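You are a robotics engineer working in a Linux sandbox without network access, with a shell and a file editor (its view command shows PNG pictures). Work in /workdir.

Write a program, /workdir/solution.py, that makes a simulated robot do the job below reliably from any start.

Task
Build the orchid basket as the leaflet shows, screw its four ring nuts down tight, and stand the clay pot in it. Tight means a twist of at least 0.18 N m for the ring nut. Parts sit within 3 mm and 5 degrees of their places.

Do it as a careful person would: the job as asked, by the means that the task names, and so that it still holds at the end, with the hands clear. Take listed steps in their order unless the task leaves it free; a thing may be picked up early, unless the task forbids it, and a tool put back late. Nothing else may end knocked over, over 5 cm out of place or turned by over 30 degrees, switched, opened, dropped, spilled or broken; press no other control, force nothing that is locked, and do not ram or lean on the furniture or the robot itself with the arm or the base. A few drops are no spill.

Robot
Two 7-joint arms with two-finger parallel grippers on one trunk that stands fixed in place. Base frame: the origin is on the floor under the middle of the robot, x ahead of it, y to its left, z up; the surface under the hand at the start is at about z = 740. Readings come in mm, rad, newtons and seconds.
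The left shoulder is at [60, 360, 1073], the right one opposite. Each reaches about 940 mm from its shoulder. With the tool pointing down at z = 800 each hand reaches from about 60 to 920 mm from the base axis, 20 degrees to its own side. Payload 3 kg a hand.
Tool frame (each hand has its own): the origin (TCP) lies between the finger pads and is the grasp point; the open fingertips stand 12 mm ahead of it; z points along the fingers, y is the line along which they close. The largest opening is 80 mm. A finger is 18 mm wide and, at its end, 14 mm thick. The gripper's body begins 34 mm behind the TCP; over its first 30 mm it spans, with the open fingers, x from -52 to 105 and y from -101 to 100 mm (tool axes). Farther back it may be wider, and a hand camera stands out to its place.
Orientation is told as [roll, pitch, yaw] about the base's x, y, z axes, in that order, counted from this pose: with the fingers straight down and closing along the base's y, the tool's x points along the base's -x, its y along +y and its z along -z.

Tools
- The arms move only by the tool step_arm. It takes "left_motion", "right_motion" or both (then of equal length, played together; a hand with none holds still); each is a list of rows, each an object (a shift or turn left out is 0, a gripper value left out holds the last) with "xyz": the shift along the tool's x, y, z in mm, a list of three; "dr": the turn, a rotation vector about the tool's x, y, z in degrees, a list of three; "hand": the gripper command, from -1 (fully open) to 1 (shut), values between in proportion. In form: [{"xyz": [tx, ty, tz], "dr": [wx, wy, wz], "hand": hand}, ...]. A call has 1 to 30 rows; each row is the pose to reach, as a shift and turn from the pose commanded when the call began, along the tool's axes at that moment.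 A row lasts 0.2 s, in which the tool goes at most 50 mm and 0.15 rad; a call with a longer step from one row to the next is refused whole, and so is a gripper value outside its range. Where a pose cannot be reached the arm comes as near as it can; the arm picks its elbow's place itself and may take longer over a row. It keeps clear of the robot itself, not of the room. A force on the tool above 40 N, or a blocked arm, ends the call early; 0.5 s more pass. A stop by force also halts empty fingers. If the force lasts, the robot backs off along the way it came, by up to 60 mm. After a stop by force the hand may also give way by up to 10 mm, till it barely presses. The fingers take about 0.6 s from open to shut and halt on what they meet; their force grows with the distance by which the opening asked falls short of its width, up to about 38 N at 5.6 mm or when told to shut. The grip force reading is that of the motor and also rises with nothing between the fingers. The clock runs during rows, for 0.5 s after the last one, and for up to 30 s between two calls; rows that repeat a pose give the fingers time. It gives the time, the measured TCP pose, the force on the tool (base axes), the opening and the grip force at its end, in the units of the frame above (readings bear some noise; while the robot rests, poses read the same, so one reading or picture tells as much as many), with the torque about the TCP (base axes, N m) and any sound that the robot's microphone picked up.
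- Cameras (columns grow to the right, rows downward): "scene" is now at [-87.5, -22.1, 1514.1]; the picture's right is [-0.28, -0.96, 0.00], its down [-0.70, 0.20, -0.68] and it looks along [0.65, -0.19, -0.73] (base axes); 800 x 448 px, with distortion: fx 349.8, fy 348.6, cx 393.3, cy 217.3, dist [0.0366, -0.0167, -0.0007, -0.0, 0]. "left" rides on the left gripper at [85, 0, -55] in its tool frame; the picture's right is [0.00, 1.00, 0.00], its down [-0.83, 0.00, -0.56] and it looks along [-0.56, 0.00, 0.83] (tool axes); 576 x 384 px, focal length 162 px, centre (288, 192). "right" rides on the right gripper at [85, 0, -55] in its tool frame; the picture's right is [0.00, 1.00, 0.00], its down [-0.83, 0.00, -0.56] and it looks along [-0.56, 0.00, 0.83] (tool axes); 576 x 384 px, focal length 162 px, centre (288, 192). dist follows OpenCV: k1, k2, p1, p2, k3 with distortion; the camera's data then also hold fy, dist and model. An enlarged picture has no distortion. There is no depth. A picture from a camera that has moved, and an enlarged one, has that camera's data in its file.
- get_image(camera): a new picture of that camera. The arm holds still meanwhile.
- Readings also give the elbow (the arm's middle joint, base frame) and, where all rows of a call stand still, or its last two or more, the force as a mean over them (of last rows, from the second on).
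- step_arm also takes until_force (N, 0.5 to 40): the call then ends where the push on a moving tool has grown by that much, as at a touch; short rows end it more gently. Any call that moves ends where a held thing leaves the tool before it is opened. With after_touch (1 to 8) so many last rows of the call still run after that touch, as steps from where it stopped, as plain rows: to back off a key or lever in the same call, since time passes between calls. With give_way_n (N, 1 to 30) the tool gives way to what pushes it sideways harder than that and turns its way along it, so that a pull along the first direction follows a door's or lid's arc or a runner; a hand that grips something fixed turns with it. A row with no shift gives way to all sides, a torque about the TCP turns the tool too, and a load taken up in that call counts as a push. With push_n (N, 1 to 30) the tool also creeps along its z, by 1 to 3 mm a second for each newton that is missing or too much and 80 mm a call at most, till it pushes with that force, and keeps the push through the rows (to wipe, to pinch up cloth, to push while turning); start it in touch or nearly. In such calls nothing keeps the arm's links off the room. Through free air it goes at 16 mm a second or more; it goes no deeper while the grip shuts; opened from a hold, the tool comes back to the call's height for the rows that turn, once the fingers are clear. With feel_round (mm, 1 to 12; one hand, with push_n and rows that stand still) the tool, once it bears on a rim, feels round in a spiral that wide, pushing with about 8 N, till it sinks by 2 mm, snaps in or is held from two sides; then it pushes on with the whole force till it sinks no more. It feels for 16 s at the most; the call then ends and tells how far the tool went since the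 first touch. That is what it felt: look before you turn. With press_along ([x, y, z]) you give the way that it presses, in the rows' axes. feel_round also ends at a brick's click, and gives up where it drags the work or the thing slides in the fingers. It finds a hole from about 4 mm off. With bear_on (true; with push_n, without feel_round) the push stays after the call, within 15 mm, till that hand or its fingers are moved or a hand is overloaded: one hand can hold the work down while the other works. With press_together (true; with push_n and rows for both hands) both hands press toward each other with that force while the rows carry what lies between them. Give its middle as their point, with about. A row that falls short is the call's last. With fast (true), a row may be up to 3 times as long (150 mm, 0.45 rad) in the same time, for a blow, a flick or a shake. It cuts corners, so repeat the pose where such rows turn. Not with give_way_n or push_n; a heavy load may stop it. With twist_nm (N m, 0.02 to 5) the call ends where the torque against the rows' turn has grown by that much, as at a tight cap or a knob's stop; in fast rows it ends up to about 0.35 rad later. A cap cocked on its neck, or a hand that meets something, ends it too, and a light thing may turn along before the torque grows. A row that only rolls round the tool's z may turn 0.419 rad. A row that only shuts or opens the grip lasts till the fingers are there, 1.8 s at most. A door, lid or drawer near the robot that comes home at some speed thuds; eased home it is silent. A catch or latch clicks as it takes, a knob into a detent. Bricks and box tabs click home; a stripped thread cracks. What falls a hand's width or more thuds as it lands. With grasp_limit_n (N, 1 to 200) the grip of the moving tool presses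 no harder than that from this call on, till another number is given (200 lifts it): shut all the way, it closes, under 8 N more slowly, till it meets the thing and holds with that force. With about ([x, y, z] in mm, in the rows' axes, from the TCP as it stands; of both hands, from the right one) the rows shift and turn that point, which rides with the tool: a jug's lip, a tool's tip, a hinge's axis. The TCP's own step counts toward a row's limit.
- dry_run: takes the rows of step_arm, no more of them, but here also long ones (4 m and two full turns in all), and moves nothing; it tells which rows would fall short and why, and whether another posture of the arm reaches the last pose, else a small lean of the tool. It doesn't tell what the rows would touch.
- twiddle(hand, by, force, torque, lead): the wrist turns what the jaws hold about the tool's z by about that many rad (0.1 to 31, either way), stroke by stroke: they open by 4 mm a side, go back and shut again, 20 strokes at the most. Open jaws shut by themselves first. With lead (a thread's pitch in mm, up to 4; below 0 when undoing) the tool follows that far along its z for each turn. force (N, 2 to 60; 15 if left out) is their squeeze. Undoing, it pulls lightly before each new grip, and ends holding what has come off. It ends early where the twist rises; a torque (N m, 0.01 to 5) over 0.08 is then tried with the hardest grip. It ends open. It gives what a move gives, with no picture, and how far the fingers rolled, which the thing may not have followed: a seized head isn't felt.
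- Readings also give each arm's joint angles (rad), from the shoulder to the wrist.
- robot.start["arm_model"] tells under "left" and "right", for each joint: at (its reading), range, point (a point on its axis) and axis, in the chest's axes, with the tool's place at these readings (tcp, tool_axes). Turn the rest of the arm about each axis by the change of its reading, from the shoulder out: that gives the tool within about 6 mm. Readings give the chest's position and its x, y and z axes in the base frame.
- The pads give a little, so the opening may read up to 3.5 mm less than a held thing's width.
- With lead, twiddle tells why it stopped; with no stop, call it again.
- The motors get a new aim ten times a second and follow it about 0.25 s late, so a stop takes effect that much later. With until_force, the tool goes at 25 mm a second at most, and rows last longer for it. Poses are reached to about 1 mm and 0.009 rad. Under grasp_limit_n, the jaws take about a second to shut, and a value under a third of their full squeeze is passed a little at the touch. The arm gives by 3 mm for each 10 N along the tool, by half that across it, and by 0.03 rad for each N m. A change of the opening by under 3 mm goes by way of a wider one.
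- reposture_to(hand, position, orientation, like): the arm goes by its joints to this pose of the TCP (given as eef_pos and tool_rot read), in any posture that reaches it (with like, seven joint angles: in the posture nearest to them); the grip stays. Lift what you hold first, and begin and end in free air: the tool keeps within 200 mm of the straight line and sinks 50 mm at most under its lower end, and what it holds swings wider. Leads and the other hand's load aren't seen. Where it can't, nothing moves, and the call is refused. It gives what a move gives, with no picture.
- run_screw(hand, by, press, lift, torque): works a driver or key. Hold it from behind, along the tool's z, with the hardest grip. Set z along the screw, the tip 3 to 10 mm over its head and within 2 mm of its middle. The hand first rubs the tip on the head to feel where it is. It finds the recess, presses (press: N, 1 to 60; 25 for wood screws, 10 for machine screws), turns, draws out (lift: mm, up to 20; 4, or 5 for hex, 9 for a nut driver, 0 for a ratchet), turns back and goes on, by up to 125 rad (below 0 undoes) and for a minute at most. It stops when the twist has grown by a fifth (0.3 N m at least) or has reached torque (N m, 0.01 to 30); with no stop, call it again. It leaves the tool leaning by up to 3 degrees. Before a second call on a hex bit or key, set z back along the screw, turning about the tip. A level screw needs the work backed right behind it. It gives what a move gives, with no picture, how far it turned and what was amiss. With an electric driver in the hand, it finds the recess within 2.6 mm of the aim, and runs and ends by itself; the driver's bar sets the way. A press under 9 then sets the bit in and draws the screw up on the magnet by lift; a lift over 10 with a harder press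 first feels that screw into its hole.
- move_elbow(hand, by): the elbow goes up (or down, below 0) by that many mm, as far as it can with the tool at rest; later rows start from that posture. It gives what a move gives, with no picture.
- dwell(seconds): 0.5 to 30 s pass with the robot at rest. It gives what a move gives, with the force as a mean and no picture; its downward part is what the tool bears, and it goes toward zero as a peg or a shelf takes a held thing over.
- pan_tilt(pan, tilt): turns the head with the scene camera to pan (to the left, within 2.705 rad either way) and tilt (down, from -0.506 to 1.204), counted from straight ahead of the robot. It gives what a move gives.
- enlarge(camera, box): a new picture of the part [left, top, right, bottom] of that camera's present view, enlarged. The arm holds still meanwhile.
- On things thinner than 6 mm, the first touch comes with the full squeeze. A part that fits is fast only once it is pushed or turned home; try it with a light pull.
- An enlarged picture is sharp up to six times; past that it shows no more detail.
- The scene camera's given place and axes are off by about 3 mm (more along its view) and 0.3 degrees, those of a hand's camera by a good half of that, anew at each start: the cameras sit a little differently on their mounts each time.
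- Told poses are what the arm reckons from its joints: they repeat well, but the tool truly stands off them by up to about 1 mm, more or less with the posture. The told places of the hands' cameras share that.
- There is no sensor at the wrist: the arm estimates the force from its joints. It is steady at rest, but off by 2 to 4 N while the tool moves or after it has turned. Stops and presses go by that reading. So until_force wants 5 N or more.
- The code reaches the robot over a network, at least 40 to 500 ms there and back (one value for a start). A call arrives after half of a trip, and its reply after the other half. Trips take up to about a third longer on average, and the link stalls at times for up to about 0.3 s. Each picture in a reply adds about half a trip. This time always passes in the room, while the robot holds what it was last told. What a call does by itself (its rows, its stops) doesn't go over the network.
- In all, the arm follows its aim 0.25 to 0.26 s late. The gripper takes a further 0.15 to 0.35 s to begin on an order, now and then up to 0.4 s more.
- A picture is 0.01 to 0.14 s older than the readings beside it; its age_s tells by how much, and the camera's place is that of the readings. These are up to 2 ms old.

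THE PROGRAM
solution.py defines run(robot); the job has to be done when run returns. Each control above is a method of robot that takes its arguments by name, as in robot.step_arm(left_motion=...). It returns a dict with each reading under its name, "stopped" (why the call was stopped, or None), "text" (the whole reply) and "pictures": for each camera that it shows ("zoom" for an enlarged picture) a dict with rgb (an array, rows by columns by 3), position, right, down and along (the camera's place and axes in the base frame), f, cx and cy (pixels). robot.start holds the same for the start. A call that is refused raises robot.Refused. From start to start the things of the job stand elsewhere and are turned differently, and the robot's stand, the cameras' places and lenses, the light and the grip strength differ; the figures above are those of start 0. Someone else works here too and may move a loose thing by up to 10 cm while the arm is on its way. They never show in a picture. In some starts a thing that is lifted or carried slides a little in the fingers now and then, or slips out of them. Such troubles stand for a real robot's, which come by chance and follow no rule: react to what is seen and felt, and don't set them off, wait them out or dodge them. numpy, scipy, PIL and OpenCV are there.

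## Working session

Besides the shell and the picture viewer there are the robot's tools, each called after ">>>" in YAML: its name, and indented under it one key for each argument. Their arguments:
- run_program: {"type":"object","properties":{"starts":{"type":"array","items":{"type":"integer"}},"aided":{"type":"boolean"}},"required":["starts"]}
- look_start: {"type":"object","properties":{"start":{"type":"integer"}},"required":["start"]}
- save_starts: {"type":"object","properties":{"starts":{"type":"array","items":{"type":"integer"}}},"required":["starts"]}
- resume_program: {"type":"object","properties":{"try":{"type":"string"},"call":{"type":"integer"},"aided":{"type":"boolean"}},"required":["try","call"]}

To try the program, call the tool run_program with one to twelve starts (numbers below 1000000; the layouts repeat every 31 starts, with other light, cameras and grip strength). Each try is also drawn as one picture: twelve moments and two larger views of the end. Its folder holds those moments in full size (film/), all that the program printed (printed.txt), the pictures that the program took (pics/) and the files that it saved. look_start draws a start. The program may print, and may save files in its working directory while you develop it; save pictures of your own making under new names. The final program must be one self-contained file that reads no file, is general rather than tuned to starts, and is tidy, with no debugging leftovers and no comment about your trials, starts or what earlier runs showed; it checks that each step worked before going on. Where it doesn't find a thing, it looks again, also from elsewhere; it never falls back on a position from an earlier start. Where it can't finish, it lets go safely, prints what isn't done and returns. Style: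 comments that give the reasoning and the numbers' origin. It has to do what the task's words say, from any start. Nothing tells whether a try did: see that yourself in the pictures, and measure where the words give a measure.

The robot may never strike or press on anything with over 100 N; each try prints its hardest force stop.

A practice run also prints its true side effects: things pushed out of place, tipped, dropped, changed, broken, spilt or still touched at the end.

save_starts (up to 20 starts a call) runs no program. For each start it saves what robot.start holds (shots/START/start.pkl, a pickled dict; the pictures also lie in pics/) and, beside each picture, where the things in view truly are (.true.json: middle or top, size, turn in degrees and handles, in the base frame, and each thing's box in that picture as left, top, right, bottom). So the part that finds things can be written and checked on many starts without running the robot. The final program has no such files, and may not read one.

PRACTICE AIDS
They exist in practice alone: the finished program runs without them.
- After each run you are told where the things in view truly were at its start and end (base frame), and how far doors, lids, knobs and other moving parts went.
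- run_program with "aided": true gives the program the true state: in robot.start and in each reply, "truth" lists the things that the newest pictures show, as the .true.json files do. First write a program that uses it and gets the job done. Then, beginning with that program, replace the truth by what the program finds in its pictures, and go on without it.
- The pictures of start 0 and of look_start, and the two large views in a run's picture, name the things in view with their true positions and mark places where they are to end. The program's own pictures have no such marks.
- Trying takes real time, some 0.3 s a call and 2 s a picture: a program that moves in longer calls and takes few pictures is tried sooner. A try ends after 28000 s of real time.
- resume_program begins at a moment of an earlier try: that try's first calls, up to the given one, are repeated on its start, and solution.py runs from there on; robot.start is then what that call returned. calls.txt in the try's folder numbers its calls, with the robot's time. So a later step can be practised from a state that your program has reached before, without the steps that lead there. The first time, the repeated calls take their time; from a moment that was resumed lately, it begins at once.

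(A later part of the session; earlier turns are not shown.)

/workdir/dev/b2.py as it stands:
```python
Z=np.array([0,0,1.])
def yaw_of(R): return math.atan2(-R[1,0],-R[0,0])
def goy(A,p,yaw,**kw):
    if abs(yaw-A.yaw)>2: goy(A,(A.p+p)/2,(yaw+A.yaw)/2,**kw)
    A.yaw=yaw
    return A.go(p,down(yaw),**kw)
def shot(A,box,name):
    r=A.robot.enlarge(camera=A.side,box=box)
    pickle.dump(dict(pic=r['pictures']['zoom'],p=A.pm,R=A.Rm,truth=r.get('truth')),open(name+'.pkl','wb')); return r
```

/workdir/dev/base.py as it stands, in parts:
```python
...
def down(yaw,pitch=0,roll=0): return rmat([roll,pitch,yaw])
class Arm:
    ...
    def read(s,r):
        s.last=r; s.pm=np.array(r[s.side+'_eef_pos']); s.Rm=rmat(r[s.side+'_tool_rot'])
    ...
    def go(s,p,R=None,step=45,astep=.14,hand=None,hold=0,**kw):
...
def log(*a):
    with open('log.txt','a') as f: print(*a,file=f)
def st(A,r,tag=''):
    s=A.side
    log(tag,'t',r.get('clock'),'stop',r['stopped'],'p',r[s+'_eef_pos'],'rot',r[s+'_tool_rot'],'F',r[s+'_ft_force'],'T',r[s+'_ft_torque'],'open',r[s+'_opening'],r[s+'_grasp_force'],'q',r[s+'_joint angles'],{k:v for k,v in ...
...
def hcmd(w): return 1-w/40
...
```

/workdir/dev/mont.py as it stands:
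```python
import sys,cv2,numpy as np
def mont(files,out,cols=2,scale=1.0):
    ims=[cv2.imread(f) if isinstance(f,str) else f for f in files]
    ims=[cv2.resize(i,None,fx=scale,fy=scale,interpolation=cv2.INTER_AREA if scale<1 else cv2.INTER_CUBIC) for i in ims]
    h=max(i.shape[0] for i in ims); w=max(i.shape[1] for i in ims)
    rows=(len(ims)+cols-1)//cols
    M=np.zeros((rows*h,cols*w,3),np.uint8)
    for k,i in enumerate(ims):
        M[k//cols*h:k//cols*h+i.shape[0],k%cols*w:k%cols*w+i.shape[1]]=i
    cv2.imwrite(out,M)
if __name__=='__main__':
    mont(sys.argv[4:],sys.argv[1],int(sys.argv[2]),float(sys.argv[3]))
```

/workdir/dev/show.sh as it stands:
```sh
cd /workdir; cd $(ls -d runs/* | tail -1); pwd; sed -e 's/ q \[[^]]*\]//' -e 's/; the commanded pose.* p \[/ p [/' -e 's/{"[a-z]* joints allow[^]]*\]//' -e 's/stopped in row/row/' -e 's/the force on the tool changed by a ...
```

```bash
cd /workdir; bash dev/show.sh 400
```

```text
/workdir/runs/010_start30
 t 287.1 stop None p [446.2, 3.2, 885.6] rot [0.003, 0.002, 0.002] F [0.6, -0.3, -1.0] T [-0.1, 0.13, -0.01] open 5.3 32.2 {}
wound t 293.7 stop None p [445.5, 0.9, 885.3] rot [-0.007, 0.0, 2.798] F [-1.2, 3.7, -1.5] T [-0.68, -0.28, -0.01] open 5.3 32.4 }
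touch t 296.0 stop row 7 (right hand): FORCE p [446.2, 0.9, 869.9] rot [-0.005, 0.0, 2.797] F [1.6, 0.3, 0.7] T [-0.1, 0.2, 0.03] open 5.4 31.9 }
[([380.0, 67.0, 792.0], -90.0, 0), ([446.0, 1.0, 863.0], 160.0, 0)]
turn0 t 299.9 stop None p [445.7, 1.1, 869.6] rot [0.003, -0.003, -0.34] F [2.0, -4.3, 3.7] T [0.62, 0.25, -0.05] open 5.3 32.0 }
['chest position: [-0.1, 0.0, 1073.2]', 'chest axes: [[1.0, 0.0, 0.0001], [0.0, 1.0, 0.0], [-0.0001, 0.0, 1.0]]', 'head pan, tilt: [-0.173, 0.85]']
back0 t 304.5 stop None p [446.1, 1.1, 867.9] rot [-0.005, -0.004, 2.803] F [1.2, 0.3, -1.2] T [-0.13, 0.11, -0.01] open 5.3 32.1 }
[([380.0, 68.0, 792.0], -90.0, 0), ([446.0, 2.0, 862.0], -19.0, 0)]
turn1 t 308.0 stop None p [446.2, 1.0, 867.6] rot [0.001, -0.003, -0.337] F [0.3, -4.6, 7.0] T [0.51, 0.29, 0.01] open 5.3 32.5 }
['chest position: [-0.2, 0.0, 1073.2]', 'chest axes: [[1.0, 0.0, 0.0002], [0.0, 1.0, 0.0], [-0.0002, 0.0, 1.0]]', 'head pan, tilt: [-0.173, 0.85]']
back1 t 312.8 stop None p [446.2, 1.0, 865.8] rot [-0.005, -0.002, 2.801] F [1.2, -0.1, -0.9] T [0.15, 0.16, 0.02] open 5.3 31.6 }
[([380.0, 67.0, 792.0], -90.0, 0), ([446.0, 1.0, 862.0], 160.0, 0)]
turn2 t 316.3 stop None p [445.7, 1.3, 865.5] rot [0.005, -0.002, -0.342] F [1.8, -2.9, 3.3] T [0.45, 0.31, 0.02] open 5.3 32.2 }
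['chest position: [-0.1, 0.0, 1073.2]', 'chest axes: [[1.0, 0.0, 0.0001], [0.0, 1.0, 0.0], [-0.0001, 0.0, 1.0]]', 'head pan, tilt: [-0.173, 0.85]']
back2 t 320.9 stop None p [445.9, 0.4, 864.5] rot [-0.005, 0.003, 2.805] F [1.3, -2.5, 1.4] T [-0.07, 0.06, -0.08] open 5.3 31.9 }
[([380.0, 67.0, 792.0], -90.0, 0), ([446.0, 1.0, 861.0], -19.0, 0)]
turn3 t 324.4 stop None p [446.1, 1.2, 864.4] rot [0.002, -0.004, -0.342] F [1.2, -4.0, 7.5] T [0.55, 0.47, -0.02] open 5.3 31.7 }
['chest position: [-0.2, 0.0, 1073.2]', 'chest axes: [[1.0, 0.0, 0.0002], [0.0, 1.0, 0.0], [-0.0002, 0.0, 1.0]]', 'head pan, tilt: [-0.173, 0.85]']
back3 t 329.4 stop None p [446.2, 1.0, 864.2] rot [-0.007, 0.0, 2.806] F [0.9, -1.0, 3.2] T [0.03, 0.15, -0.05] open 5.3 32.0 }
[([380.0, 68.0, 792.0], -90.0, 0), ([446.0, 1.0, 861.0], 161.0, 0)]
turn4 t 332.9 stop None p [445.7, 0.9, 863.6] rot [0.005, -0.004, -0.339] F [2.3, -3.6, 4.7] T [0.61, 0.43, 0.08] open 5.3 32.0 }
['chest position: [-0.1, 0.0, 1073.2]', 'chest axes: [[1.0, 0.0, 0.0001], [0.0, 1.0, 0.0], [-0.0001, 0.0, 1.0]]', 'head pan, tilt: [-0.173, 0.85]']
back4 t 337.3 stop None p [446.6, 1.0, 863.5] rot [-0.003, 0.0, 2.801] F [1.9, 0.4, 2.0] T [-0.07, 0.06, -0.07] open 5.3 31.7 }
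[([380.0, 68.0, 792.0], -90.0, 0), ([446.0, 2.0, 860.0], -19.0, 0)]
turn5 t 341.3 stop None p [446.0, 1.0, 863.3] rot [0.007, -0.003, -0.339] F [2.1, -3.2, 4.9] T [0.5, 0.49, 0.06] open 5.3 31.8 }
['chest position: [-0.1, 0.0, 1073.2]', 'chest axes: [[1.0, 0.0, 0.0001], [0.0, 1.0, 0.0], [-0.0001, 0.0, 1.0]]', 'head pan, tilt: [-0.173, 0.85]']
back5 t 346.1 stop None p [446.5, 0.8, 863.1] rot [-0.009, 0.0, 2.805] F [1.1, 0.0, 2.7] T [-0.17, 0.1, 0.03] open 5.3 32.6 }
[([381.0, 68.0, 792.0], -90.0, 0), ([446.0, 1.0, 860.0], 161.0, 0)]
turn6 t 349.1 stop None p [446.0, 0.6, 862.7] rot [0.007, 0.0, -0.34] F [2.0, -2.4, 3.8] T [0.48, 0.34, 0.04] open 5.3 31.5 }
['chest position: [-0.1, 0.0, 1073.2]', 'chest axes: [[1.0, 0.0, 0.0001], [0.0, 1.0, 0.0], [-0.0001, 0.0, 1.0]]', 'head pan, tilt: [-0.173, 0.85]']
back6 t 353.4 stop None p [445.8, 0.4, 862.6] rot [-0.009, -0.002, 2.8] F [0.6, -1.2, 2.2] T [-0.05, 0.09, -0.19] open 5.3 31.5 }
[([381.0, 67.0, 792.0], -91.0, 0), ([447.0, 1.0, 859.0], -19.0, 0)]
[([381.0, 67.0, 792.0], -91.0, 0), ([447.0, 1.0, 859.0], -19.0, 0)]
```

```bash
cd /workdir; cat > dev/e7.py <<'E'
def nuts(r): return [(t['centre'],t['yaw'],t['tilt']) for t in r['truth'] if t['centre'][2]>840 or t['name'][0]=='b']
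def run(robot):
    r0=robot.dwell(seconds=0.5); robot.start.update(r0)
    A=Arm(robot,'right'); A.yaw=0; A.R=down(0); st(A,r0)
    r=A.go(A.p+[0,-2,0],down(0)); 
    r=goy(A,A.p,2.8,astep=.4); st(A,r,'wound')
    r=A.go(A.p-Z*25,until_force=5,step=3); st(A,r,'touch')
    for i in range(16):
        rows=[{'dr':[0,0,22.5*(k+1)],'xyz':[0,0,(k+1)/16]} for k in range(8)]
        r=robot.step_arm(right_motion=rows,twist_nm=0.12,**({'push_n':5} if i<2 else {})); A.read(r); st(A,r,f'turn{i}')
        if r['stopped']: log(nuts(r)); break
        r=robot.step_arm(right_motion=[{'hand':hcmd(46)}]+[{'dr':[0,0,-22.5*(k+1)]} for k in range(8)]+[{'dr':[0,0,-180]},{'dr':[0,0,-180],'hand':1}]); A.read(r); log(r['clock'],A.pm,nuts(r))
    for k in range(14):
        r=robot.step_arm(right_motion=[{'dr':[0,0,3]}]*3); A.read(r); log(k,r['stopped'],round(math.degrees(r['right_tool_rot'][2]),1),r['right_ft_torque'],r['right_ft_force'],r['right_opening'],nuts(r),[l for l in r['text'].split('\n') if 'sound' in l or 'hear' in l])
    r=shot(A,[216,160,360,256],'end'); log(nuts(r))
    r=robot.step_arm(right_motion=[{'hand':hcmd(46)}]); st(A,r)
    r=robot.step_arm(right_motion=[{'xyz':[0,0,-40]}]); st(A,r);  log(nuts(r))
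E
cat dev/base.py dev/b2.py dev/e7.py > solution.py
```

```text
(no output)
```

>>> resume_program:
  try: "runs/009_start30"
  call: 154
  aided: true

```text
start 30: the program ran to its end; ended at 318 s after 23 calls; force stops 0; side effects: none; picture: runs/011_start30/film.png
truly, at the start (base frame, mm): basket floor middle [635.0, -85.0, 792.0], turned -99.0 degrees; dark slat middle [463.0, 235.0, 748.0], turned -93.0 degrees; dark slat middle [564.0, 121.0, 748.0], turned -74.0 degrees; pale slat middle [518.0, -235.0, 748.0], turned 91.0 degrees; pale slat middle [531.0, -442.0, 748.0], turned -5.0 degrees; dark slat middle [631.0, 154.0, 748.0], turned -87.0 degrees; dark slat middle [676.0, 108.0, 748.0], turned -95.0 degrees; pale slat middle [578.0, -272.0, 748.0], turned -107.0 degrees; pale slat middle [665.0, -359.0, 748.0], turned -93.0 degrees; dark slat middle [719.0, 108.0, 748.0], turned -92.0 degrees; dark slat middle [761.0, 27.0, 748.0], turned -95.0 degrees; clay pot middle [765.0, -335.0, 785.0], turned 90.0 degrees; ring nut middle [508.0, -31.0, 761.0], turned 0.0 degrees; ring nut middle [646.0, -211.0, 761.0], turned 122.0 degrees; ring nut middle [778.0, -208.0, 761.0], turned -125.0 degrees; ring nut middle [410.0, -84.0, 761.0], turned -4.0 degrees
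truly, at the end (base frame, mm): basket floor middle [380.0, 67.0, 792.0], turned -90.0 degrees; dark slat middle [379.0, 2.0, 764.0], turned 0.0 degrees; dark slat middle [380.0, 133.0, 764.0], turned 0.0 degrees; pale slat middle [314.0, 67.0, 780.0], turned 90.0 degrees; pale slat middle [446.0, 67.0, 780.0], turned 90.0 degrees; dark slat middle [379.0, 2.0, 796.0], turned 0.0 degrees; dark slat middle [379.0, 133.0, 796.0], turned 0.0 degrees; pale slat middle [314.0, 68.0, 812.0], turned -90.0 degrees; pale slat middle [446.0, 67.0, 812.0], turned -90.0 degrees; dark slat middle [379.0, 2.0, 828.0], turned 0.0 degrees; dark slat middle [379.0, 133.0, 828.0], turned 0.0 degrees; ring nut middle [445.0, 1.0, 862.0], turned 36.0 degrees; ring nut middle [646.0, -211.0, 761.0], turned 122.0 degrees; ring nut middle [778.0, -208.0, 761.0], turned -125.0 degrees; ring nut middle [410.0, -84.0, 761.0], turned -4.0 degrees; blue barrel bead middle [530.0, 415.0, 753.0], turned -90.0 degrees
```

```bash
cd /workdir; bash dev/show.sh 250 | tail -n +4
```

```text
touch t 293.7 stop row 8 (right hand): FORCE p [445.9, 1.0, 869.8] rot [-0.004, -0.002, 2.799] F [-0.3, 1.6, 1.2] T [-0.08, -0.09, -0.08] open 5.3 32.4 }
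turn0 t 296.1 stop row 4 (right hand): the torque grew by the amount asked p [445.6, 0.8, 869.7] rot [-0.003, -0.002, 1.363] F [1.1, -1.5, 1.6] T [0.27, 0.06, 0.06] open 5.3 32.4 }
[([380.0, 67.0, 792.0], -90.0, 0), ([445.0, 1.0, 863.0], 78.0, 0)]
0 None 75.4 [0.19, 0.32, 0.06] [2.0, 0.0, 0.2] 5.3 [([380.0, 67.0, 792.0], -90.0, 0), ([445.0, 1.0, 863.0], 76.0, 0)] []
1 None 72.2 [0.23, 0.21, -0.06] [1.2, -1.4, 1.2] 5.3 [([380.0, 67.0, 792.0], -90.0, 0), ([445.0, 1.0, 862.0], 72.0, 0)] []
2 None 69.1 [0.26, 0.27, -0.04] [1.2, -1.2, 0.7] 5.3 [([380.0, 67.0, 792.0], -90.0, 0), ([445.0, 1.0, 862.0], 69.0, 0)] []
3 None 66.0 [0.19, 0.32, -0.05] [1.7, -0.1, 2.3] 5.3 [([380.0, 67.0, 792.0], -90.0, 0), ([445.0, 1.0, 862.0], 66.0, 0)] []
4 None 63.4 [0.34, 0.28, -0.1] [1.3, -1.4, 1.0] 5.3 [([380.0, 67.0, 792.0], -90.0, 0), ([445.0, 1.0, 862.0], 63.0, 0)] []
5 None 60.2 [0.36, 0.28, -0.05] [1.3, -1.5, 0.4] 5.3 [([380.0, 67.0, 792.0], -90.0, 0), ([445.0, 1.0, 862.0], 60.0, 0)] []
6 None 57.2 [0.42, 0.19, 0.0] [1.0, -2.0, 1.7] 5.3 [([380.0, 67.0, 792.0], -90.0, 0), ([445.0, 1.0, 862.0], 57.0, 0)] []
7 None 54.0 [0.3, 0.06, 0.01] [-0.1, -1.0, 1.7] 5.3 [([380.0, 67.0, 792.0], -90.0, 0), ([445.0, 1.0, 862.0], 54.0, 0)] []
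8 None 51.3 [0.27, 0.21, 0.07] [1.1, -0.3, 0.9] 5.3 [([380.0, 67.0, 792.0], -90.0, 0), ([445.0, 1.0, 862.0], 51.0, 0)] []
9 None 48.1 [0.28, 0.22, 0.07] [1.5, -0.5, 2.5] 5.3 [([380.0, 67.0, 792.0], -90.0, 0), ([445.0, 1.0, 862.0], 48.0, 0)] []
10 None 45.1 [0.34, 0.3, 0.09] [2.4, -1.2, 1.1] 5.3 [([380.0, 67.0, 792.0], -90.0, 0), ([445.0, 1.0, 862.0], 45.0, 0)] []
11 None 42.2 [0.44, 0.3, 0.04] [1.7, -1.9, 1.1] 5.3 [([380.0, 67.0, 792.0], -90.0, 0), ([445.0, 1.0, 862.0], 42.0, 0)] []
12 None 39.1 [0.27, 0.11, 0.03] [0.2, -0.9, 1.3] 5.3 [([380.0, 67.0, 792.0], -90.0, 0), ([445.0, 1.0, 862.0], 39.0, 0)] []
13 None 36.1 [0.37, 0.13, 0.04] [0.6, -2.0, 1.0] 5.3 [([380.0, 67.0, 792.0], -90.0, 0), ([445.0, 1.0, 862.0], 36.0, 0)] []
[([380.0, 67.0, 792.0], -90.0, 0), ([445.0, 1.0, 862.0], 36.0, 0)]
 t 317.3 stop None p [445.4, 0.8, 869.6] rot [0.0, -0.004, 0.63] F [0.9, -1.6, 0.9] T [0.32, 0.15, 0.06] open 45.2 0.0 }
 t 318.2 stop None p [446.1, 0.6, 909.2] rot [0.002, -0.004, 0.63] F [1.2, -0.5, 0.5] T [0.3, 0.2, 0.03] open 45.2 0.0 }
[([380.0, 67.0, 792.0], -90.0, 0), ([445.0, 1.0, 862.0], 36.0, 0)]
```

```bash
cd /workdir; sed -i 's/twist_nm=0.12/twist_nm=0.3/; s/for k in range(14):/for k in range(12):/' dev/e7.py; sed -i "s/st(A,r,f'turn{i}')/log(i,r['stopped'],A.pm,r['right_tool_rot'],r['right_ft_torque'],r['right_ft_force'],nuts(r))/; s/; log(r\['clock'\],A.pm,nuts(r))//" dev/e7.py
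cat dev/base.py dev/b2.py dev/e7.py > solution.py
```

```text
(no output)
```

>>> resume_program:
  try: "runs/009_start30"
  call: 154
  aided: true

```text
start 30: the program ran to its end; ended at 429 s after 52 calls; force stops 0; side effects: none; picture: runs/012_start30/film.png
truly, at the start (base frame, mm): basket floor middle [635.0, -85.0, 792.0], turned -99.0 degrees; dark slat middle [463.0, 235.0, 748.0], turned -93.0 degrees; dark slat middle [564.0, 121.0, 748.0], turned -74.0 degrees; pale slat middle [518.0, -235.0, 748.0], turned 91.0 degrees; pale slat middle [531.0, -442.0, 748.0], turned -5.0 degrees; dark slat middle [631.0, 154.0, 748.0], turned -87.0 degrees; dark slat middle [676.0, 108.0, 748.0], turned -95.0 degrees; pale slat middle [578.0, -272.0, 748.0], turned -107.0 degrees; pale slat middle [665.0, -359.0, 748.0], turned -93.0 degrees; dark slat middle [719.0, 108.0, 748.0], turned -92.0 degrees; dark slat middle [761.0, 27.0, 748.0], turned -95.0 degrees; clay pot middle [765.0, -335.0, 785.0], turned 90.0 degrees; ring nut middle [508.0, -31.0, 761.0], turned 0.0 degrees; ring nut middle [646.0, -211.0, 761.0], turned 122.0 degrees; ring nut middle [778.0, -208.0, 761.0], turned -125.0 degrees; ring nut middle [410.0, -84.0, 761.0], turned -4.0 degrees
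truly, at the end (base frame, mm): basket floor middle [373.0, 61.0, 792.0], turned -85.0 degrees; dark slat middle [379.0, -4.0, 764.0], turned 5.0 degrees; dark slat middle [368.0, 127.0, 764.0], turned 6.0 degrees; pale slat middle [308.0, 55.0, 780.0], turned 95.0 degrees; pale slat middle [439.0, 67.0, 780.0], turned 95.0 degrees; dark slat middle [379.0, -4.0, 796.0], turned 5.0 degrees; dark slat middle [367.0, 127.0, 796.0], turned 5.0 degrees; pale slat middle [308.0, 55.0, 812.0], turned -85.0 degrees; pale slat middle [439.0, 67.0, 812.0], turned -85.0 degrees; dark slat middle [379.0, -4.0, 828.0], turned 5.0 degrees; dark slat middle [367.0, 127.0, 828.0], turned 5.0 degrees; clay pot middle [374.0, -299.0, 785.0], turned 90.0 degrees; ring nut middle [445.0, 2.0, 857.0], turned 125.0 degrees; ring nut middle [646.0, -211.0, 761.0], turned 122.0 degrees; ring nut middle [778.0, -208.0, 761.0], turned -125.0 degrees; blue barrel bead middle [530.0, 415.0, 753.0], turned -90.0 degrees
```

```bash
cd /workdir; bash dev/show.sh 250 | tail -n +5 | sed 's/\.0\b//g'
```

```text
0 None [445.4   1.1 869.4] [0.004, -0.002, -0.34] [0.6, 0.4, 0.12] [0.9, -3.8, 7.2] [([380, 67, 792], -90, 0), ([446, 1, 862], -19, 0)]
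1 None [446.    1.  867.6] [0.002, -0.002, -0.342] [0.56, 0.15, 0.09] [0.2, -4.4, 4.7] [([380, 67, 792], -90, 0), ([446, 1, 862], 161, 0)]
2 None [4.453e+02 8.000e-01 8.656e+02] [0.005, -0.004, -0.339] [0.73, 0.48, 0.01] [2.6, -4.5, 1.8] [([380, 67, 792], -90, 0), ([445, 1, 861], -19, 0)]
3 None [445.7   1.3 865.4] [0.003, -0.002, -0.34] [0.49, 0.25, 0.02] [1.6, -2.6, 2.6] [([380, 68, 792], -90, 0), ([446, 2, 861], 161, 0)]
4 None [4.461e+02 5.000e-01 8.654e+02] [0.005, -0.002, -0.346] [0.54, 0.16, 0.09] [-0.2, -6.2, 5.1] [([380, 68, 792], -91, 0), ([446, 1, 860], -20, 0)]
5 None [4.457e+02 5.000e-01 8.646e+02] [0.005, -0.003, -0.339] [0.67, 0.28, -0.02] [2.5, -4.7, 2.2] [([380, 68, 792], -91, 0), ([445, 1, 860], 161, 0)]
6 None [4.460e+02 7.000e-01 8.637e+02] [0.005, -0.003, -0.338] [0.67, 0.36, 0] [1, -3.9, 1.6] [([381, 68, 792], -91, 0), ([446, 1, 859], -19, 0)]
7 None [446.    1.1 863.6] [0.005, -0.002, -0.341] [0.56, 0.36, -0.02] [1.1, -4.7, 2.6] [([381, 69, 792], -91, 0), ([445, 2, 859], 161, 0)]
8 None [445.6   1.5 863. ] [0.009, -0.002, -0.34] [0.67, 0.15, 0.23] [2.9, -4.6, 2.4] [([381, 69, 792], -91, 0), ([446, 1, 858], -19, 0)]
9 None [446.2   1.  862.3] [0.004, -0.002, -0.342] [0.78, 0.44, -0.11] [2.4, -5.7, 2] [([381, 70, 792], -92, 0), ([445, 2, 858], 161, 0)]
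10 None [445.7   1.1 862. ] [0.005, -0.002, -0.339] [0.59, 0.18, 0.02] [0.5, -4.8, 2] [([382, 69, 792], -92, 0), ([446, 1, 857], -19, 0)]
11 None [4.457e+02 6.000e-01 8.618e+02] [0.003, -0.002, -0.342] [0.72, 0.32, 0.04] [2.9, -4.3, 2.9] [([381, 70, 792], -92, 0), ([445, 1, 857], 161, 0)]
12 None [4.458e+02 5.000e-01 8.614e+02] [0.005, -0.002, -0.339] [0.61, 0.25, 0.19] [0.9, -4.1, 2] [([537, -22, 792], 121, 0), ([446, 1, 857], -19, 0)]
13 None [446.2   1.1 861.1] [0.007, -0.002, -0.342] [0.6, 0.31, 0.18] [2.1, -4.7, 5.4] [([354, 20, 792], -56, 0), ([445, 2, 857], 161, 0)]
14 None [4.455e+02 7.000e-01 8.604e+02] [0.007, -0.002, -0.34] [0.75, 0.19, 0.1] [1.4, -4.3, 0.5] [([538, -14, 792], 126, 0), ([446, 1, 857], -19, 0)]
15 None [445.9   0.9 860.2] [0.004, -0.003, -0.34] [0.75, 0.11, 0.17] [0.5, -6, 4.8] [([353, 13, 792], -52, 0), ([446, 1, 857], 161, 0)]
0 None 158.1 [0.07, -0.04, 0.34] [-1.1, -1.9, 5.5] 5.3 [([353, 16, 792], -54, 0), ([445, 2, 857], 159, 0)] []
1 None 155.2 [0.08, 0.15, 0.26] [1, -0.8, 3.7] 5.3 [([354, 20, 792], -56, 0), ([446, 2, 857], 156, 0)] []
2 None 151.9 [-0.06, 0.14, 0.25] [3.1, -0.2, 3.7] 5.3 [([355, 25, 792], -59, 0), ([446, 1, 857], 153, 0)] []
3 None 149.2 [-0.17, -0.4, 0.35] [0.6, -1.1, 3.5] 5.3 [([356, 29, 792], -62, 0), ([445, 1, 857], 150, 0)] []
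4 None 146 [0, -0.14, 0.38] [-0.6, -4.4, 4.2] 5.3 [([357, 33, 792], -65, 0), ([445, 1, 857], 147, 0)] []
5 None 143 [-0.11, -0.06, 0.38] [-0.8, -3.3, 5.7] 5.3 [([359, 37, 792], -68, 0), ([445, 1, 857], 144, 0)] []
6 None 139.9 [-0.01, -0.01, 0.28] [-1.1, -1.3, 4.7] 5.3 [([361, 42, 792], -71, 0), ([445, 1, 857], 141, 0)] []
7 None 137 [-0.12, -0.04, 0.4] [0.2, -0.7, 5.1] 5.3 [([363, 46, 792], -73, 0), ([445, 1, 857], 138, 0)] []
8 None 134 [-0.01, -0.1, 0.37] [0.3, -0.9, 4.6] 5.3 [([365, 49, 792], -76, 0), ([445, 1, 857], 135, 0)] []
9 None 131 [0.03, 0.05, 0.33] [1.2, -1.5, 5.2] 5.3 [([368, 53, 792], -79, 0), ([445, 1, 857], 132, 0)] []
10 None 128.1 [0.05, -0.1, 0.41] [1.9, -2, 4.9] 5.3 [([370, 57, 792], -82, 0), ([446, 2, 857], 129, 0)] []
11 None 124.7 [0.02, -0.22, 0.45] [-1.3, -1.6, 4.7] 5.3 [([373, 61, 792], -85, 0), ([445, 2, 857], 126, 0)] []
[([373, 61, 792], -85, 0), ([445, 2, 857], 126, 0)]
 t 427.5 stop None p [445.7, 0.6, 859.5] rot [-0.005, -0.009, 2.171] F [0.5, -0.7, 1.2] T [0.05, -0.01, 0.15] open 46.2 0.2 }
 t 428.5 stop None p [445.1, 1.4, 899.7] rot [-0.005, -0.01, 2.171] F [-0.4, -0.4, 0.5] T [-0.07, -0.02, 0.03] open 46.2 0 }
[([373, 61, 792], -85, 0), ([445, 2, 857], 125, 0)]
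```

```bash
cd /workdir; cat > dev/e8.py <<'E'
def run(robot):
    A=Arm(robot,'right'); L=Arm(robot,'left'); out=[]
    for x,z,pitch in ((545,1072,.3),(725,1095,0)):
        r=robot.step_arm(**both(A,L,[x,-260,z],[x,130,z],down(0,pitch)))
        for H in (A,L):
            H.read(r); H.p=H.pm.copy(); H.R=H.Rm.copy(); st(H,r)
            z_=robot.enlarge(camera=H.side,box=[144,43,432,235]); out.append(dict(pic=z_['pictures']['zoom'],p=H.pm,R=H.Rm,truth=z_.get('truth')))
    pickle.dump(out,open('survey.pkl','wb'))
def both(A,L,pa,pl,R):
    a=A.rows(pa,R); l=L.rows(pl,R); n=max(len(a),len(l))
    return dict(right_motion=a+[a[-1]]*(n-len(a)),left_motion=l+[l[-1]]*(n-len(l)))
E
cat dev/base.py dev/e8.py > solution.py
```

```text
(no output)
```

>>> run_program:
  starts: [32,33,35,36,44,48,54,55]
  aided: true

```text
start 32: the program ran to its end; ended at 4 s after 6 calls; force stops 0; side effects: none; picture: runs/013_start32/film.png
truly, at the start (base frame, mm): basket floor middle [768.0, -137.0, 792.0], turned 157.0 degrees; dark slat middle [465.0, 129.0, 748.0], turned -73.0 degrees; dark slat middle [588.0, 115.0, 748.0], turned -63.0 degrees; pale slat middle [607.0, -351.0, 748.0], turned -158.0 degrees; pale slat middle [660.0, 6.0, 748.0], turned 6.0 degrees; dark slat middle [680.0, 197.0, 748.0], turned 97.0 degrees; dark slat middle [755.0, 119.0, 748.0], turned -83.0 degrees; pale slat middle [726.0, -345.0, 748.0], turned -90.0 degrees; pale slat middle [772.0, -369.0, 748.0], turned -88.0 degrees; dark slat middle [838.0, 63.0, 748.0], turned -81.0 degrees; dark slat middle [884.0, 228.0, 748.0], turned -33.0 degrees; clay pot middle [871.0, -420.0, 785.0], turned 119.0 degrees; ring nut middle [575.0, -192.0, 761.0], turned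 -39.0 degrees; ring nut middle [548.0, -108.0, 761.0], turned 44.0 degrees; ring nut middle [453.0, -256.0, 761.0], turned 79.0 degrees; ring nut middle [509.0, 12.0, 761.0], turned -57.0 degrees
truly, at the end (base frame, mm): basket floor middle [768.0, -137.0, 792.0], turned 157.0 degrees; dark slat middle [465.0, 129.0, 748.0], turned -73.0 degrees; dark slat middle [588.0, 115.0, 748.0], turned -63.0 degrees; pale slat middle [607.0, -351.0, 748.0], turned -158.0 degrees; pale slat middle [660.0, 6.0, 748.0], turned 6.0 degrees; dark slat middle [680.0, 197.0, 748.0], turned 97.0 degrees; dark slat middle [755.0, 119.0, 748.0], turned -83.0 degrees; pale slat middle [726.0, -345.0, 748.0], turned -90.0 degrees; pale slat middle [772.0, -369.0, 748.0], turned -88.0 degrees; dark slat middle [838.0, 63.0, 748.0], turned -81.0 degrees; dark slat middle [884.0, 228.0, 748.0], turned -33.0 degrees; clay pot middle [871.0, -420.0, 785.0], turned 119.0 degrees; ring nut middle [575.0, -192.0, 761.0], turned -39.0 degrees; ring nut middle [548.0, -108.0, 761.0], turned 44.0 degrees; ring nut middle [453.0, -256.0, 761.0], turned 79.0 degrees; ring nut middle [509.0, 12.0, 761.0], turned -57.0 degrees

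start 33: the program ran to its end; ended at 4 s after 6 calls; force stops 0; side effects: none; picture: runs/013_start33/film.png
truly, at the start (base frame, mm): basket floor middle [671.0, -97.0, 792.0], turned -91.0 degrees; dark slat middle [580.0, 125.0, 748.0], turned -85.0 degrees; dark slat middle [634.0, 139.0, 748.0], turned -91.0 degrees; pale slat middle [438.0, -314.0, 748.0], turned -161.0 degrees; pale slat middle [587.0, -343.0, 748.0], turned -109.0 degrees; dark slat middle [430.0, 38.0, 748.0], turned -38.0 degrees; dark slat middle [699.0, 106.0, 748.0], turned -105.0 degrees; pale slat middle [811.0, -118.0, 748.0], turned -78.0 degrees; pale slat middle [741.0, -423.0, 748.0], turned 69.0 degrees; dark slat middle [784.0, 124.0, 748.0], turned -85.0 degrees; dark slat middle [825.0, 115.0, 748.0], turned -90.0 degrees; clay pot middle [889.0, -418.0, 785.0], turned 101.0 degrees; ring nut middle [485.0, -71.0, 761.0], turned -92.0 degrees; ring nut middle [493.0, -166.0, 761.0], turned 126.0 degrees; ring nut middle [621.0, -204.0, 761.0], turned 180.0 degrees; ring nut middle [545.0, -79.0, 761.0], turned 72.0 degrees
truly, at the end (base frame, mm): basket floor middle [671.0, -97.0, 792.0], turned -91.0 degrees; dark slat middle [580.0, 125.0, 748.0], turned -85.0 degrees; dark slat middle [634.0, 139.0, 748.0], turned -91.0 degrees; pale slat middle [438.0, -314.0, 748.0], turned -161.0 degrees; pale slat middle [587.0, -343.0, 748.0], turned -109.0 degrees; dark slat middle [430.0, 38.0, 748.0], turned -38.0 degrees; dark slat middle [699.0, 106.0, 748.0], turned -105.0 degrees; pale slat middle [811.0, -118.0, 748.0], turned -78.0 degrees; pale slat middle [741.0, -423.0, 748.0], turned 69.0 degrees; dark slat middle [784.0, 124.0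, 748.0], turned -85.0 degrees; dark slat middle [825.0, 115.0, 748.0], turned -90.0 degrees; clay pot middle [889.0, -418.0, 785.0], turned 101.0 degrees; ring nut middle [485.0, -71.0, 761.0], turned -92.0 degrees; ring nut middle [493.0, -166.0, 761.0], turned 126.0 degrees; ring nut middle [621.0, -204.0, 761.0], turned 180.0 degrees; ring nut middle [545.0, -79.0, 761.0], turned 72.0 degrees

start 35: the program ran to its end; ended at 6 s after 6 calls; force stops 0; side effects: none; picture: runs/013_start35/film.png
truly, at the start (base frame, mm): basket floor middle [680.0, -107.0, 792.0], turned -86.0 degrees; dark slat middle [405.0, 141.0, 748.0], turned -85.0 degrees; dark slat middle [540.0, 135.0, 748.0], turned -71.0 degrees; pale slat middle [482.0, -156.0, 748.0], turned -4.0 degrees; pale slat middle [786.0, -82.0, 748.0], turned 89.0 degrees; dark slat middle [629.0, 109.0, 748.0], turned -84.0 degrees; dark slat middle [675.0, 115.0, 748.0], turned -90.0 degrees; pale slat middle [504.0, -402.0, 748.0], turned 173.0 degrees; pale slat middle [710.0, -245.0, 748.0], turned -176.0 degrees; dark slat middle [732.0, 136.0, 748.0], turned 88.0 degrees; dark slat middle [885.0, 195.0, 748.0], turned 52.0 degrees; clay pot middle [768.0, -411.0, 785.0], turned 57.0 degrees; ring nut middle [581.0, -284.0, 761.0], turned 68.0 degrees; ring nut middle [527.0, -52.0, 761.0], turned 2.0 degrees; ring nut middle [402.0, -49.0, 761.0], turned -101.0 degrees; ring nut middle [440.0, -311.0, 761.0], turned -73.0 degrees
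truly, at the end (base frame, mm): basket floor middle [680.0, -107.0, 792.0], turned -86.0 degrees; dark slat middle [405.0, 141.0, 748.0], turned -85.0 degrees; dark slat middle [540.0, 135.0, 748.0], turned -71.0 degrees; pale slat middle [482.0, -156.0, 748.0], turned -4.0 degrees; pale slat middle [786.0, -82.0, 748.0], turned 89.0 degrees; dark slat middle [629.0, 109.0, 748.0], turned -84.0 degrees; dark slat middle [675.0, 115.0, 748.0], turned -90.0 degrees; pale slat middle [504.0, -402.0, 748.0], turned 173.0 degrees; pale slat middle [710.0, -245.0, 748.0], turned -176.0 degrees; dark slat middle [732.0, 136.0, 748.0], turned 88.0 degrees; dark slat middle [885.0, 195.0, 748.0], turned 52.0 degrees; clay pot middle [768.0, -411.0, 785.0], turned 57.0 degrees; ring nut middle [581.0, -284.0, 761.0], turned 68.0 degrees; ring nut middle [527.0, -52.0, 761.0], turned 2.0 degrees; ring nut middle [402.0, -49.0, 761.0], turned -101.0 degrees; ring nut middle [440.0, -311.0, 761.0], turned -73.0 degrees

start 36: the program ran to its end; ended at 4 s after 6 calls; force stops 0; side effects: none; picture: runs/013_start36/film.png
truly, at the start (base frame, mm): basket floor middle [659.0, -130.0, 792.0], turned -90.0 degrees; dark slat middle [553.0, 51.0, 748.0], turned 161.0 degrees; dark slat middle [449.0, -118.0, 748.0], turned -87.0 degrees; pale slat middle [586.0, -315.0, 748.0], turned -91.0 degrees; pale slat middle [648.0, -338.0, 748.0], turned -88.0 degrees; dark slat middle [669.0, 128.0, 748.0], turned -93.0 degrees; dark slat middle [749.0, 115.0, 748.0], turned 90.0 degrees; pale slat middle [820.0, -444.0, 748.0], turned -18.0 degrees; pale slat middle [514.0, -317.0, 748.0], turned 104.0 degrees; dark slat middle [510.0, 199.0, 748.0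], turned -114.0 degrees; dark slat middle [878.0, 168.0, 748.0], turned 151.0 degrees; clay pot middle [815.0, -335.0, 785.0], turned 90.0 degrees; ring nut middle [702.0, -289.0, 761.0], turned -40.0 degrees; ring nut middle [806.0, -82.0, 761.0], turned 118.0 degrees; ring nut middle [809.0, 6.0, 761.0], turned 8.0 degrees; ring nut middle [811.0, -149.0, 761.0], turned 14.0 degrees
truly, at the end (base frame, mm): basket floor middle [659.0, -130.0, 792.0], turned -90.0 degrees; dark slat middle [553.0, 51.0, 748.0], turned 161.0 degrees; dark slat middle [449.0, -118.0, 748.0], turned -87.0 degrees; pale slat middle [586.0, -315.0, 748.0], turned -91.0 degrees; pale slat middle [648.0, -338.0, 748.0], turned -88.0 degrees; dark slat middle [669.0, 128.0, 748.0], turned -93.0 degrees; dark slat middle [749.0, 115.0, 748.0], turned 90.0 degrees; pale slat middle [820.0, -444.0, 748.0], turned -18.0 degrees; pale slat middle [514.0, -317.0, 748.0], turned 104.0 degrees; dark slat middle [510.0, 199.0, 748.0], turned -114.0 degrees; dark slat middle [878.0, 168.0, 748.0], turned 151.0 degrees; clay pot middle [815.0, -335.0, 785.0], turned 90.0 degrees; ring nut middle [702.0, -289.0, 761.0], turned -40.0 degrees; ring nut middle [806.0, -82.0, 761.0], turned 118.0 degrees; ring nut middle [809.0, 6.0, 761.0], turned 8.0 degrees; ring nut middle [811.0, -149.0, 761.0], turned 14.0 degrees

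start 44: the program ran to its end; ended at 5 s after 6 calls; force stops 0; side effects: none; picture: runs/013_start44/film.png
truly, at the start (base frame, mm): basket floor middle [697.0, -226.0, 792.0], turned 74.0 degrees; dark slat middle [450.0, -156.0, 748.0], turned 116.0 degrees; dark slat middle [542.0, 33.0, 748.0], turned -24.0 degrees; pale slat middle [553.0, -462.0, 748.0], turned 106.0 degrees; pale slat middle [710.0, -535.0, 748.0], turned 39.0 degrees; dark slat middle [658.0, -4.0, 748.0], turned -97.0 degrees; dark slat middle [704.0, 55.0, 748.0], turned -92.0 degrees; pale slat middle [416.0, -434.0, 748.0], turned -108.0 degrees; pale slat middle [717.0, -415.0, 748.0], turned 171.0 degrees; dark slat middle [770.0, 34.0, 748.0], turned -96.0 degrees; dark slat middle [833.0, -5.0, 748.0], turned -83.0 degrees; clay pot middle [875.0, -523.0, 785.0], turned -4.0 degrees; ring nut middle [564.0, -174.0, 761.0], turned 154.0 degrees; ring nut middle [597.0, -63.0, 761.0], turned -164.0 degrees; ring nut middle [831.0, -268.0, 761.0], turned -4.0 degrees; ring nut middle [563.0, -232.0, 761.0], turned -96.0 degrees
truly, at the end (base frame, mm): basket floor middle [697.0, -226.0, 792.0], turned 74.0 degrees; dark slat middle [450.0, -156.0, 748.0], turned 116.0 degrees; dark slat middle [542.0, 33.0, 748.0], turned -24.0 degrees; pale slat middle [553.0, -462.0, 748.0], turned 106.0 degrees; pale slat middle [710.0, -535.0, 748.0], turned 39.0 degrees; dark slat middle [658.0, -4.0, 748.0], turned -97.0 degrees; dark slat middle [704.0, 55.0, 748.0], turned -92.0 degrees; pale slat middle [416.0, -434.0, 748.0], turned -108.0 degrees; pale slat middle [717.0, -415.0, 748.0], turned 171.0 degrees; dark slat middle [770.0, 34.0, 748.0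], turned -96.0 degrees; dark slat middle [833.0, -5.0, 748.0], turned -83.0 degrees; clay pot middle [875.0, -523.0, 785.0], turned -4.0 degrees; ring nut middle [564.0, -174.0, 761.0], turned 154.0 degrees; ring nut middle [597.0, -63.0, 761.0], turned -164.0 degrees; ring nut middle [831.0, -268.0, 761.0], turned -4.0 degrees; ring nut middle [563.0, -232.0, 761.0], turned -96.0 degrees

start 48: the program ran to its end; ended at 4 s after 6 calls; force stops 0; side effects: none; picture: runs/013_start48/film.png
truly, at the start (base frame, mm): basket floor middle [676.0, -135.0, 792.0], turned 106.0 degrees; dark slat middle [428.0, 111.0, 748.0], turned -15.0 degrees; dark slat middle [578.0, 150.0, 748.0], turned 112.0 degrees; pale slat middle [555.0, -331.0, 748.0], turned -90.0 degrees; pale slat middle [946.0, -371.0, 748.0], turned -21.0 degrees; dark slat middle [685.0, 110.0, 748.0], turned -93.0 degrees; dark slat middle [725.0, 115.0, 748.0], turned -90.0 degrees; pale slat middle [672.0, -331.0, 748.0], turned -89.0 degrees; pale slat middle [723.0, -356.0, 748.0], turned -98.0 degrees; dark slat middle [488.0, -45.0, 748.0], turned 120.0 degrees; dark slat middle [789.0, 61.0, 748.0], turned -114.0 degrees; clay pot middle [465.0, -286.0, 785.0], turned 71.0 degrees; ring nut middle [520.0, -154.0, 761.0], turned 159.0 degrees; ring nut middle [796.0, -303.0, 761.0], turned -27.0 degrees; ring nut middle [671.0, 2.0, 761.0], turned 170.0 degrees; ring nut middle [623.0, -344.0, 761.0], turned -114.0 degrees
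truly, at the end (base frame, mm): basket floor middle [676.0, -135.0, 792.0], turned 106.0 degrees; dark slat middle [428.0, 111.0, 748.0], turned -15.0 degrees; dark slat middle [578.0, 150.0, 748.0], turned 112.0 degrees; pale slat middle [555.0, -331.0, 748.0], turned -90.0 degrees; pale slat middle [946.0, -371.0, 748.0], turned -21.0 degrees; dark slat middle [685.0, 110.0, 748.0], turned -93.0 degrees; dark slat middle [725.0, 115.0, 748.0], turned -90.0 degrees; pale slat middle [672.0, -331.0, 748.0], turned -89.0 degrees; pale slat middle [723.0, -356.0, 748.0], turned -98.0 degrees; dark slat middle [488.0, -45.0, 748.0], turned 120.0 degrees; dark slat middle [789.0, 61.0, 748.0], turned -114.0 degrees; clay pot middle [465.0, -286.0, 785.0], turned 71.0 degrees; ring nut middle [520.0, -154.0, 761.0], turned 159.0 degrees; ring nut middle [796.0, -303.0, 761.0], turned -27.0 degrees; ring nut middle [671.0, 2.0, 761.0], turned 170.0 degrees; ring nut middle [623.0, -344.0, 761.0], turned -114.0 degrees

start 54: the program ran to its end; ended at 4 s after 6 calls; force stops 0; side effects: none; picture: runs/013_start54/film.png
truly, at the start (base frame, mm): basket floor middle [684.0, -133.0, 792.0], turned -89.0 degrees; dark slat middle [578.0, 149.0, 748.0], turned -100.0 degrees; dark slat middle [443.0, -87.0, 748.0], turned -38.0 degrees; pale slat middle [561.0, -361.0, 748.0], turned -88.0 degrees; pale slat middle [621.0, -325.0, 748.0], turned -97.0 degrees; dark slat middle [686.0, 81.0, 748.0], turned -89.0 degrees; dark slat middle [734.0, 133.0, 748.0], turned -86.0 degrees; pale slat middle [667.0, -348.0, 748.0], turned -93.0 degrees; pale slat middle [845.0, -451.0, 748.0], turned -5.0 degrees; dark slat middle [791.0, 94.0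, 748.0], turned -84.0 degrees; dark slat middle [925.0, 218.0, 748.0], turned 106.0 degrees; clay pot middle [759.0, -305.0, 785.0], turned 98.0 degrees; ring nut middle [807.0, -26.0, 761.0], turned 98.0 degrees; ring nut middle [505.0, 96.0, 761.0], turned 104.0 degrees; ring nut middle [512.0, -260.0, 761.0], turned -172.0 degrees; ring nut middle [483.0, -208.0, 761.0], turned 113.0 degrees
truly, at the end (base frame, mm): basket floor middle [684.0, -133.0, 792.0], turned -89.0 degrees; dark slat middle [578.0, 149.0, 748.0], turned -100.0 degrees; dark slat middle [443.0, -87.0, 748.0], turned -38.0 degrees; pale slat middle [561.0, -361.0, 748.0], turned -88.0 degrees; pale slat middle [621.0, -325.0, 748.0], turned -97.0 degrees; dark slat middle [686.0, 81.0, 748.0], turned -89.0 degrees; dark slat middle [734.0, 133.0, 748.0], turned -86.0 degrees; pale slat middle [667.0, -348.0, 748.0], turned -93.0 degrees; pale slat middle [845.0, -451.0, 748.0], turned -5.0 degrees; dark slat middle [791.0, 94.0, 748.0], turned -84.0 degrees; dark slat middle [925.0, 218.0, 748.0], turned 106.0 degrees; clay pot middle [759.0, -305.0, 785.0], turned 98.0 degrees; ring nut middle [807.0, -26.0, 761.0], turned 98.0 degrees; ring nut middle [505.0, 96.0, 761.0], turned 104.0 degrees; ring nut middle [512.0, -260.0, 761.0], turned -172.0 degrees; ring nut middle [483.0, -208.0, 761.0], turned 113.0 degrees

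start 55: the program ran to its end; ended at 5 s after 6 calls; force stops 0; side effects: none; picture: runs/013_start55/film.png
truly, at the start (base frame, mm): basket floor middle [750.0, -110.0, 792.0], turned -90.0 degrees; dark slat middle [548.0, 69.0, 748.0], turned -167.0 degrees; dark slat middle [676.0, 154.0, 748.0], turned -82.0 degrees; pale slat middle [550.0, -203.0, 748.0], turned 8.0 degrees; pale slat middle [635.0, -366.0, 748.0], turned -83.0 degrees; dark slat middle [519.0, -62.0, 748.0], turned -67.0 degrees; dark slat middle [784.0, 122.0, 748.0], turned -86.0 degrees; pale slat middle [715.0, -372.0, 748.0], turned -70.0 degrees; pale slat middle [867.0, -176.0, 748.0], turned -81.0 degrees; dark slat middle [830.0, 126.0, 748.0], turned -85.0 degrees; dark slat middle [884.0, 112.0, 748.0], turned -96.0 degrees; clay pot middle [930.0, -427.0, 785.0], turned 121.0 degrees; ring nut middle [732.0, 62.0, 761.0], turned 139.0 degrees; ring nut middle [603.0, -1.0, 761.0], turned -123.0 degrees; ring nut middle [769.0, -222.0, 761.0], turned 34.0 degrees; ring nut middle [629.0, -79.0, 761.0], turned 27.0 degrees
truly, at the end (base frame, mm): basket floor middle [750.0, -110.0, 792.0], turned -90.0 degrees; dark slat middle [548.0, 69.0, 748.0], turned -167.0 degrees; dark slat middle [676.0, 154.0, 748.0], turned -82.0 degrees; pale slat middle [550.0, -203.0, 748.0], turned 8.0 degrees; pale slat middle [635.0, -366.0, 748.0], turned -83.0 degrees; dark slat middle [519.0, -62.0, 748.0], turned -67.0 degrees; dark slat middle [784.0, 122.0, 748.0], turned -86.0 degrees; pale slat middle [715.0, -372.0, 748.0], turned -70.0 degrees; pale slat middle [867.0, -176.0, 748.0], turned -81.0 degrees; dark slat middle [830.0, 126.0, 748.0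], turned -85.0 degrees; dark slat middle [884.0, 112.0, 748.0], turned -96.0 degrees; clay pot middle [930.0, -427.0, 785.0], turned 121.0 degrees; ring nut middle [732.0, 62.0, 761.0], turned 139.0 degrees; ring nut middle [603.0, -1.0, 761.0], turned -123.0 degrees; ring nut middle [769.0, -222.0, 761.0], turned 34.0 degrees; ring nut middle [629.0, -79.0, 761.0], turned 27.0 degrees
```

```bash
cd /workdir; ls -l --time-style=full-iso runs/*/calls.txt | tail -8 | cut -c40-; python3 dev/mont.py v/m1.png 4 0.68 $(for r in $(ls -d runs/* | tail -8 | head -5); do ls $r/pics/*zoom.png; done)
```

```text
1 00:00:00.000000000 +0000 runs/013_start32/calls.txt
1 00:00:00.000000000 +0000 runs/013_start33/calls.txt
1 00:00:00.000000000 +0000 runs/013_start35/calls.txt
1 00:00:00.000000000 +0000 runs/013_start36/calls.txt
1 00:00:00.000000000 +0000 runs/013_start44/calls.txt
1 00:00:00.000000000 +0000 runs/013_start48/calls.txt
1 00:00:00.000000000 +0000 runs/013_start54/calls.txt
1 00:00:00.000000000 +0000 runs/013_start55/calls.txt
```

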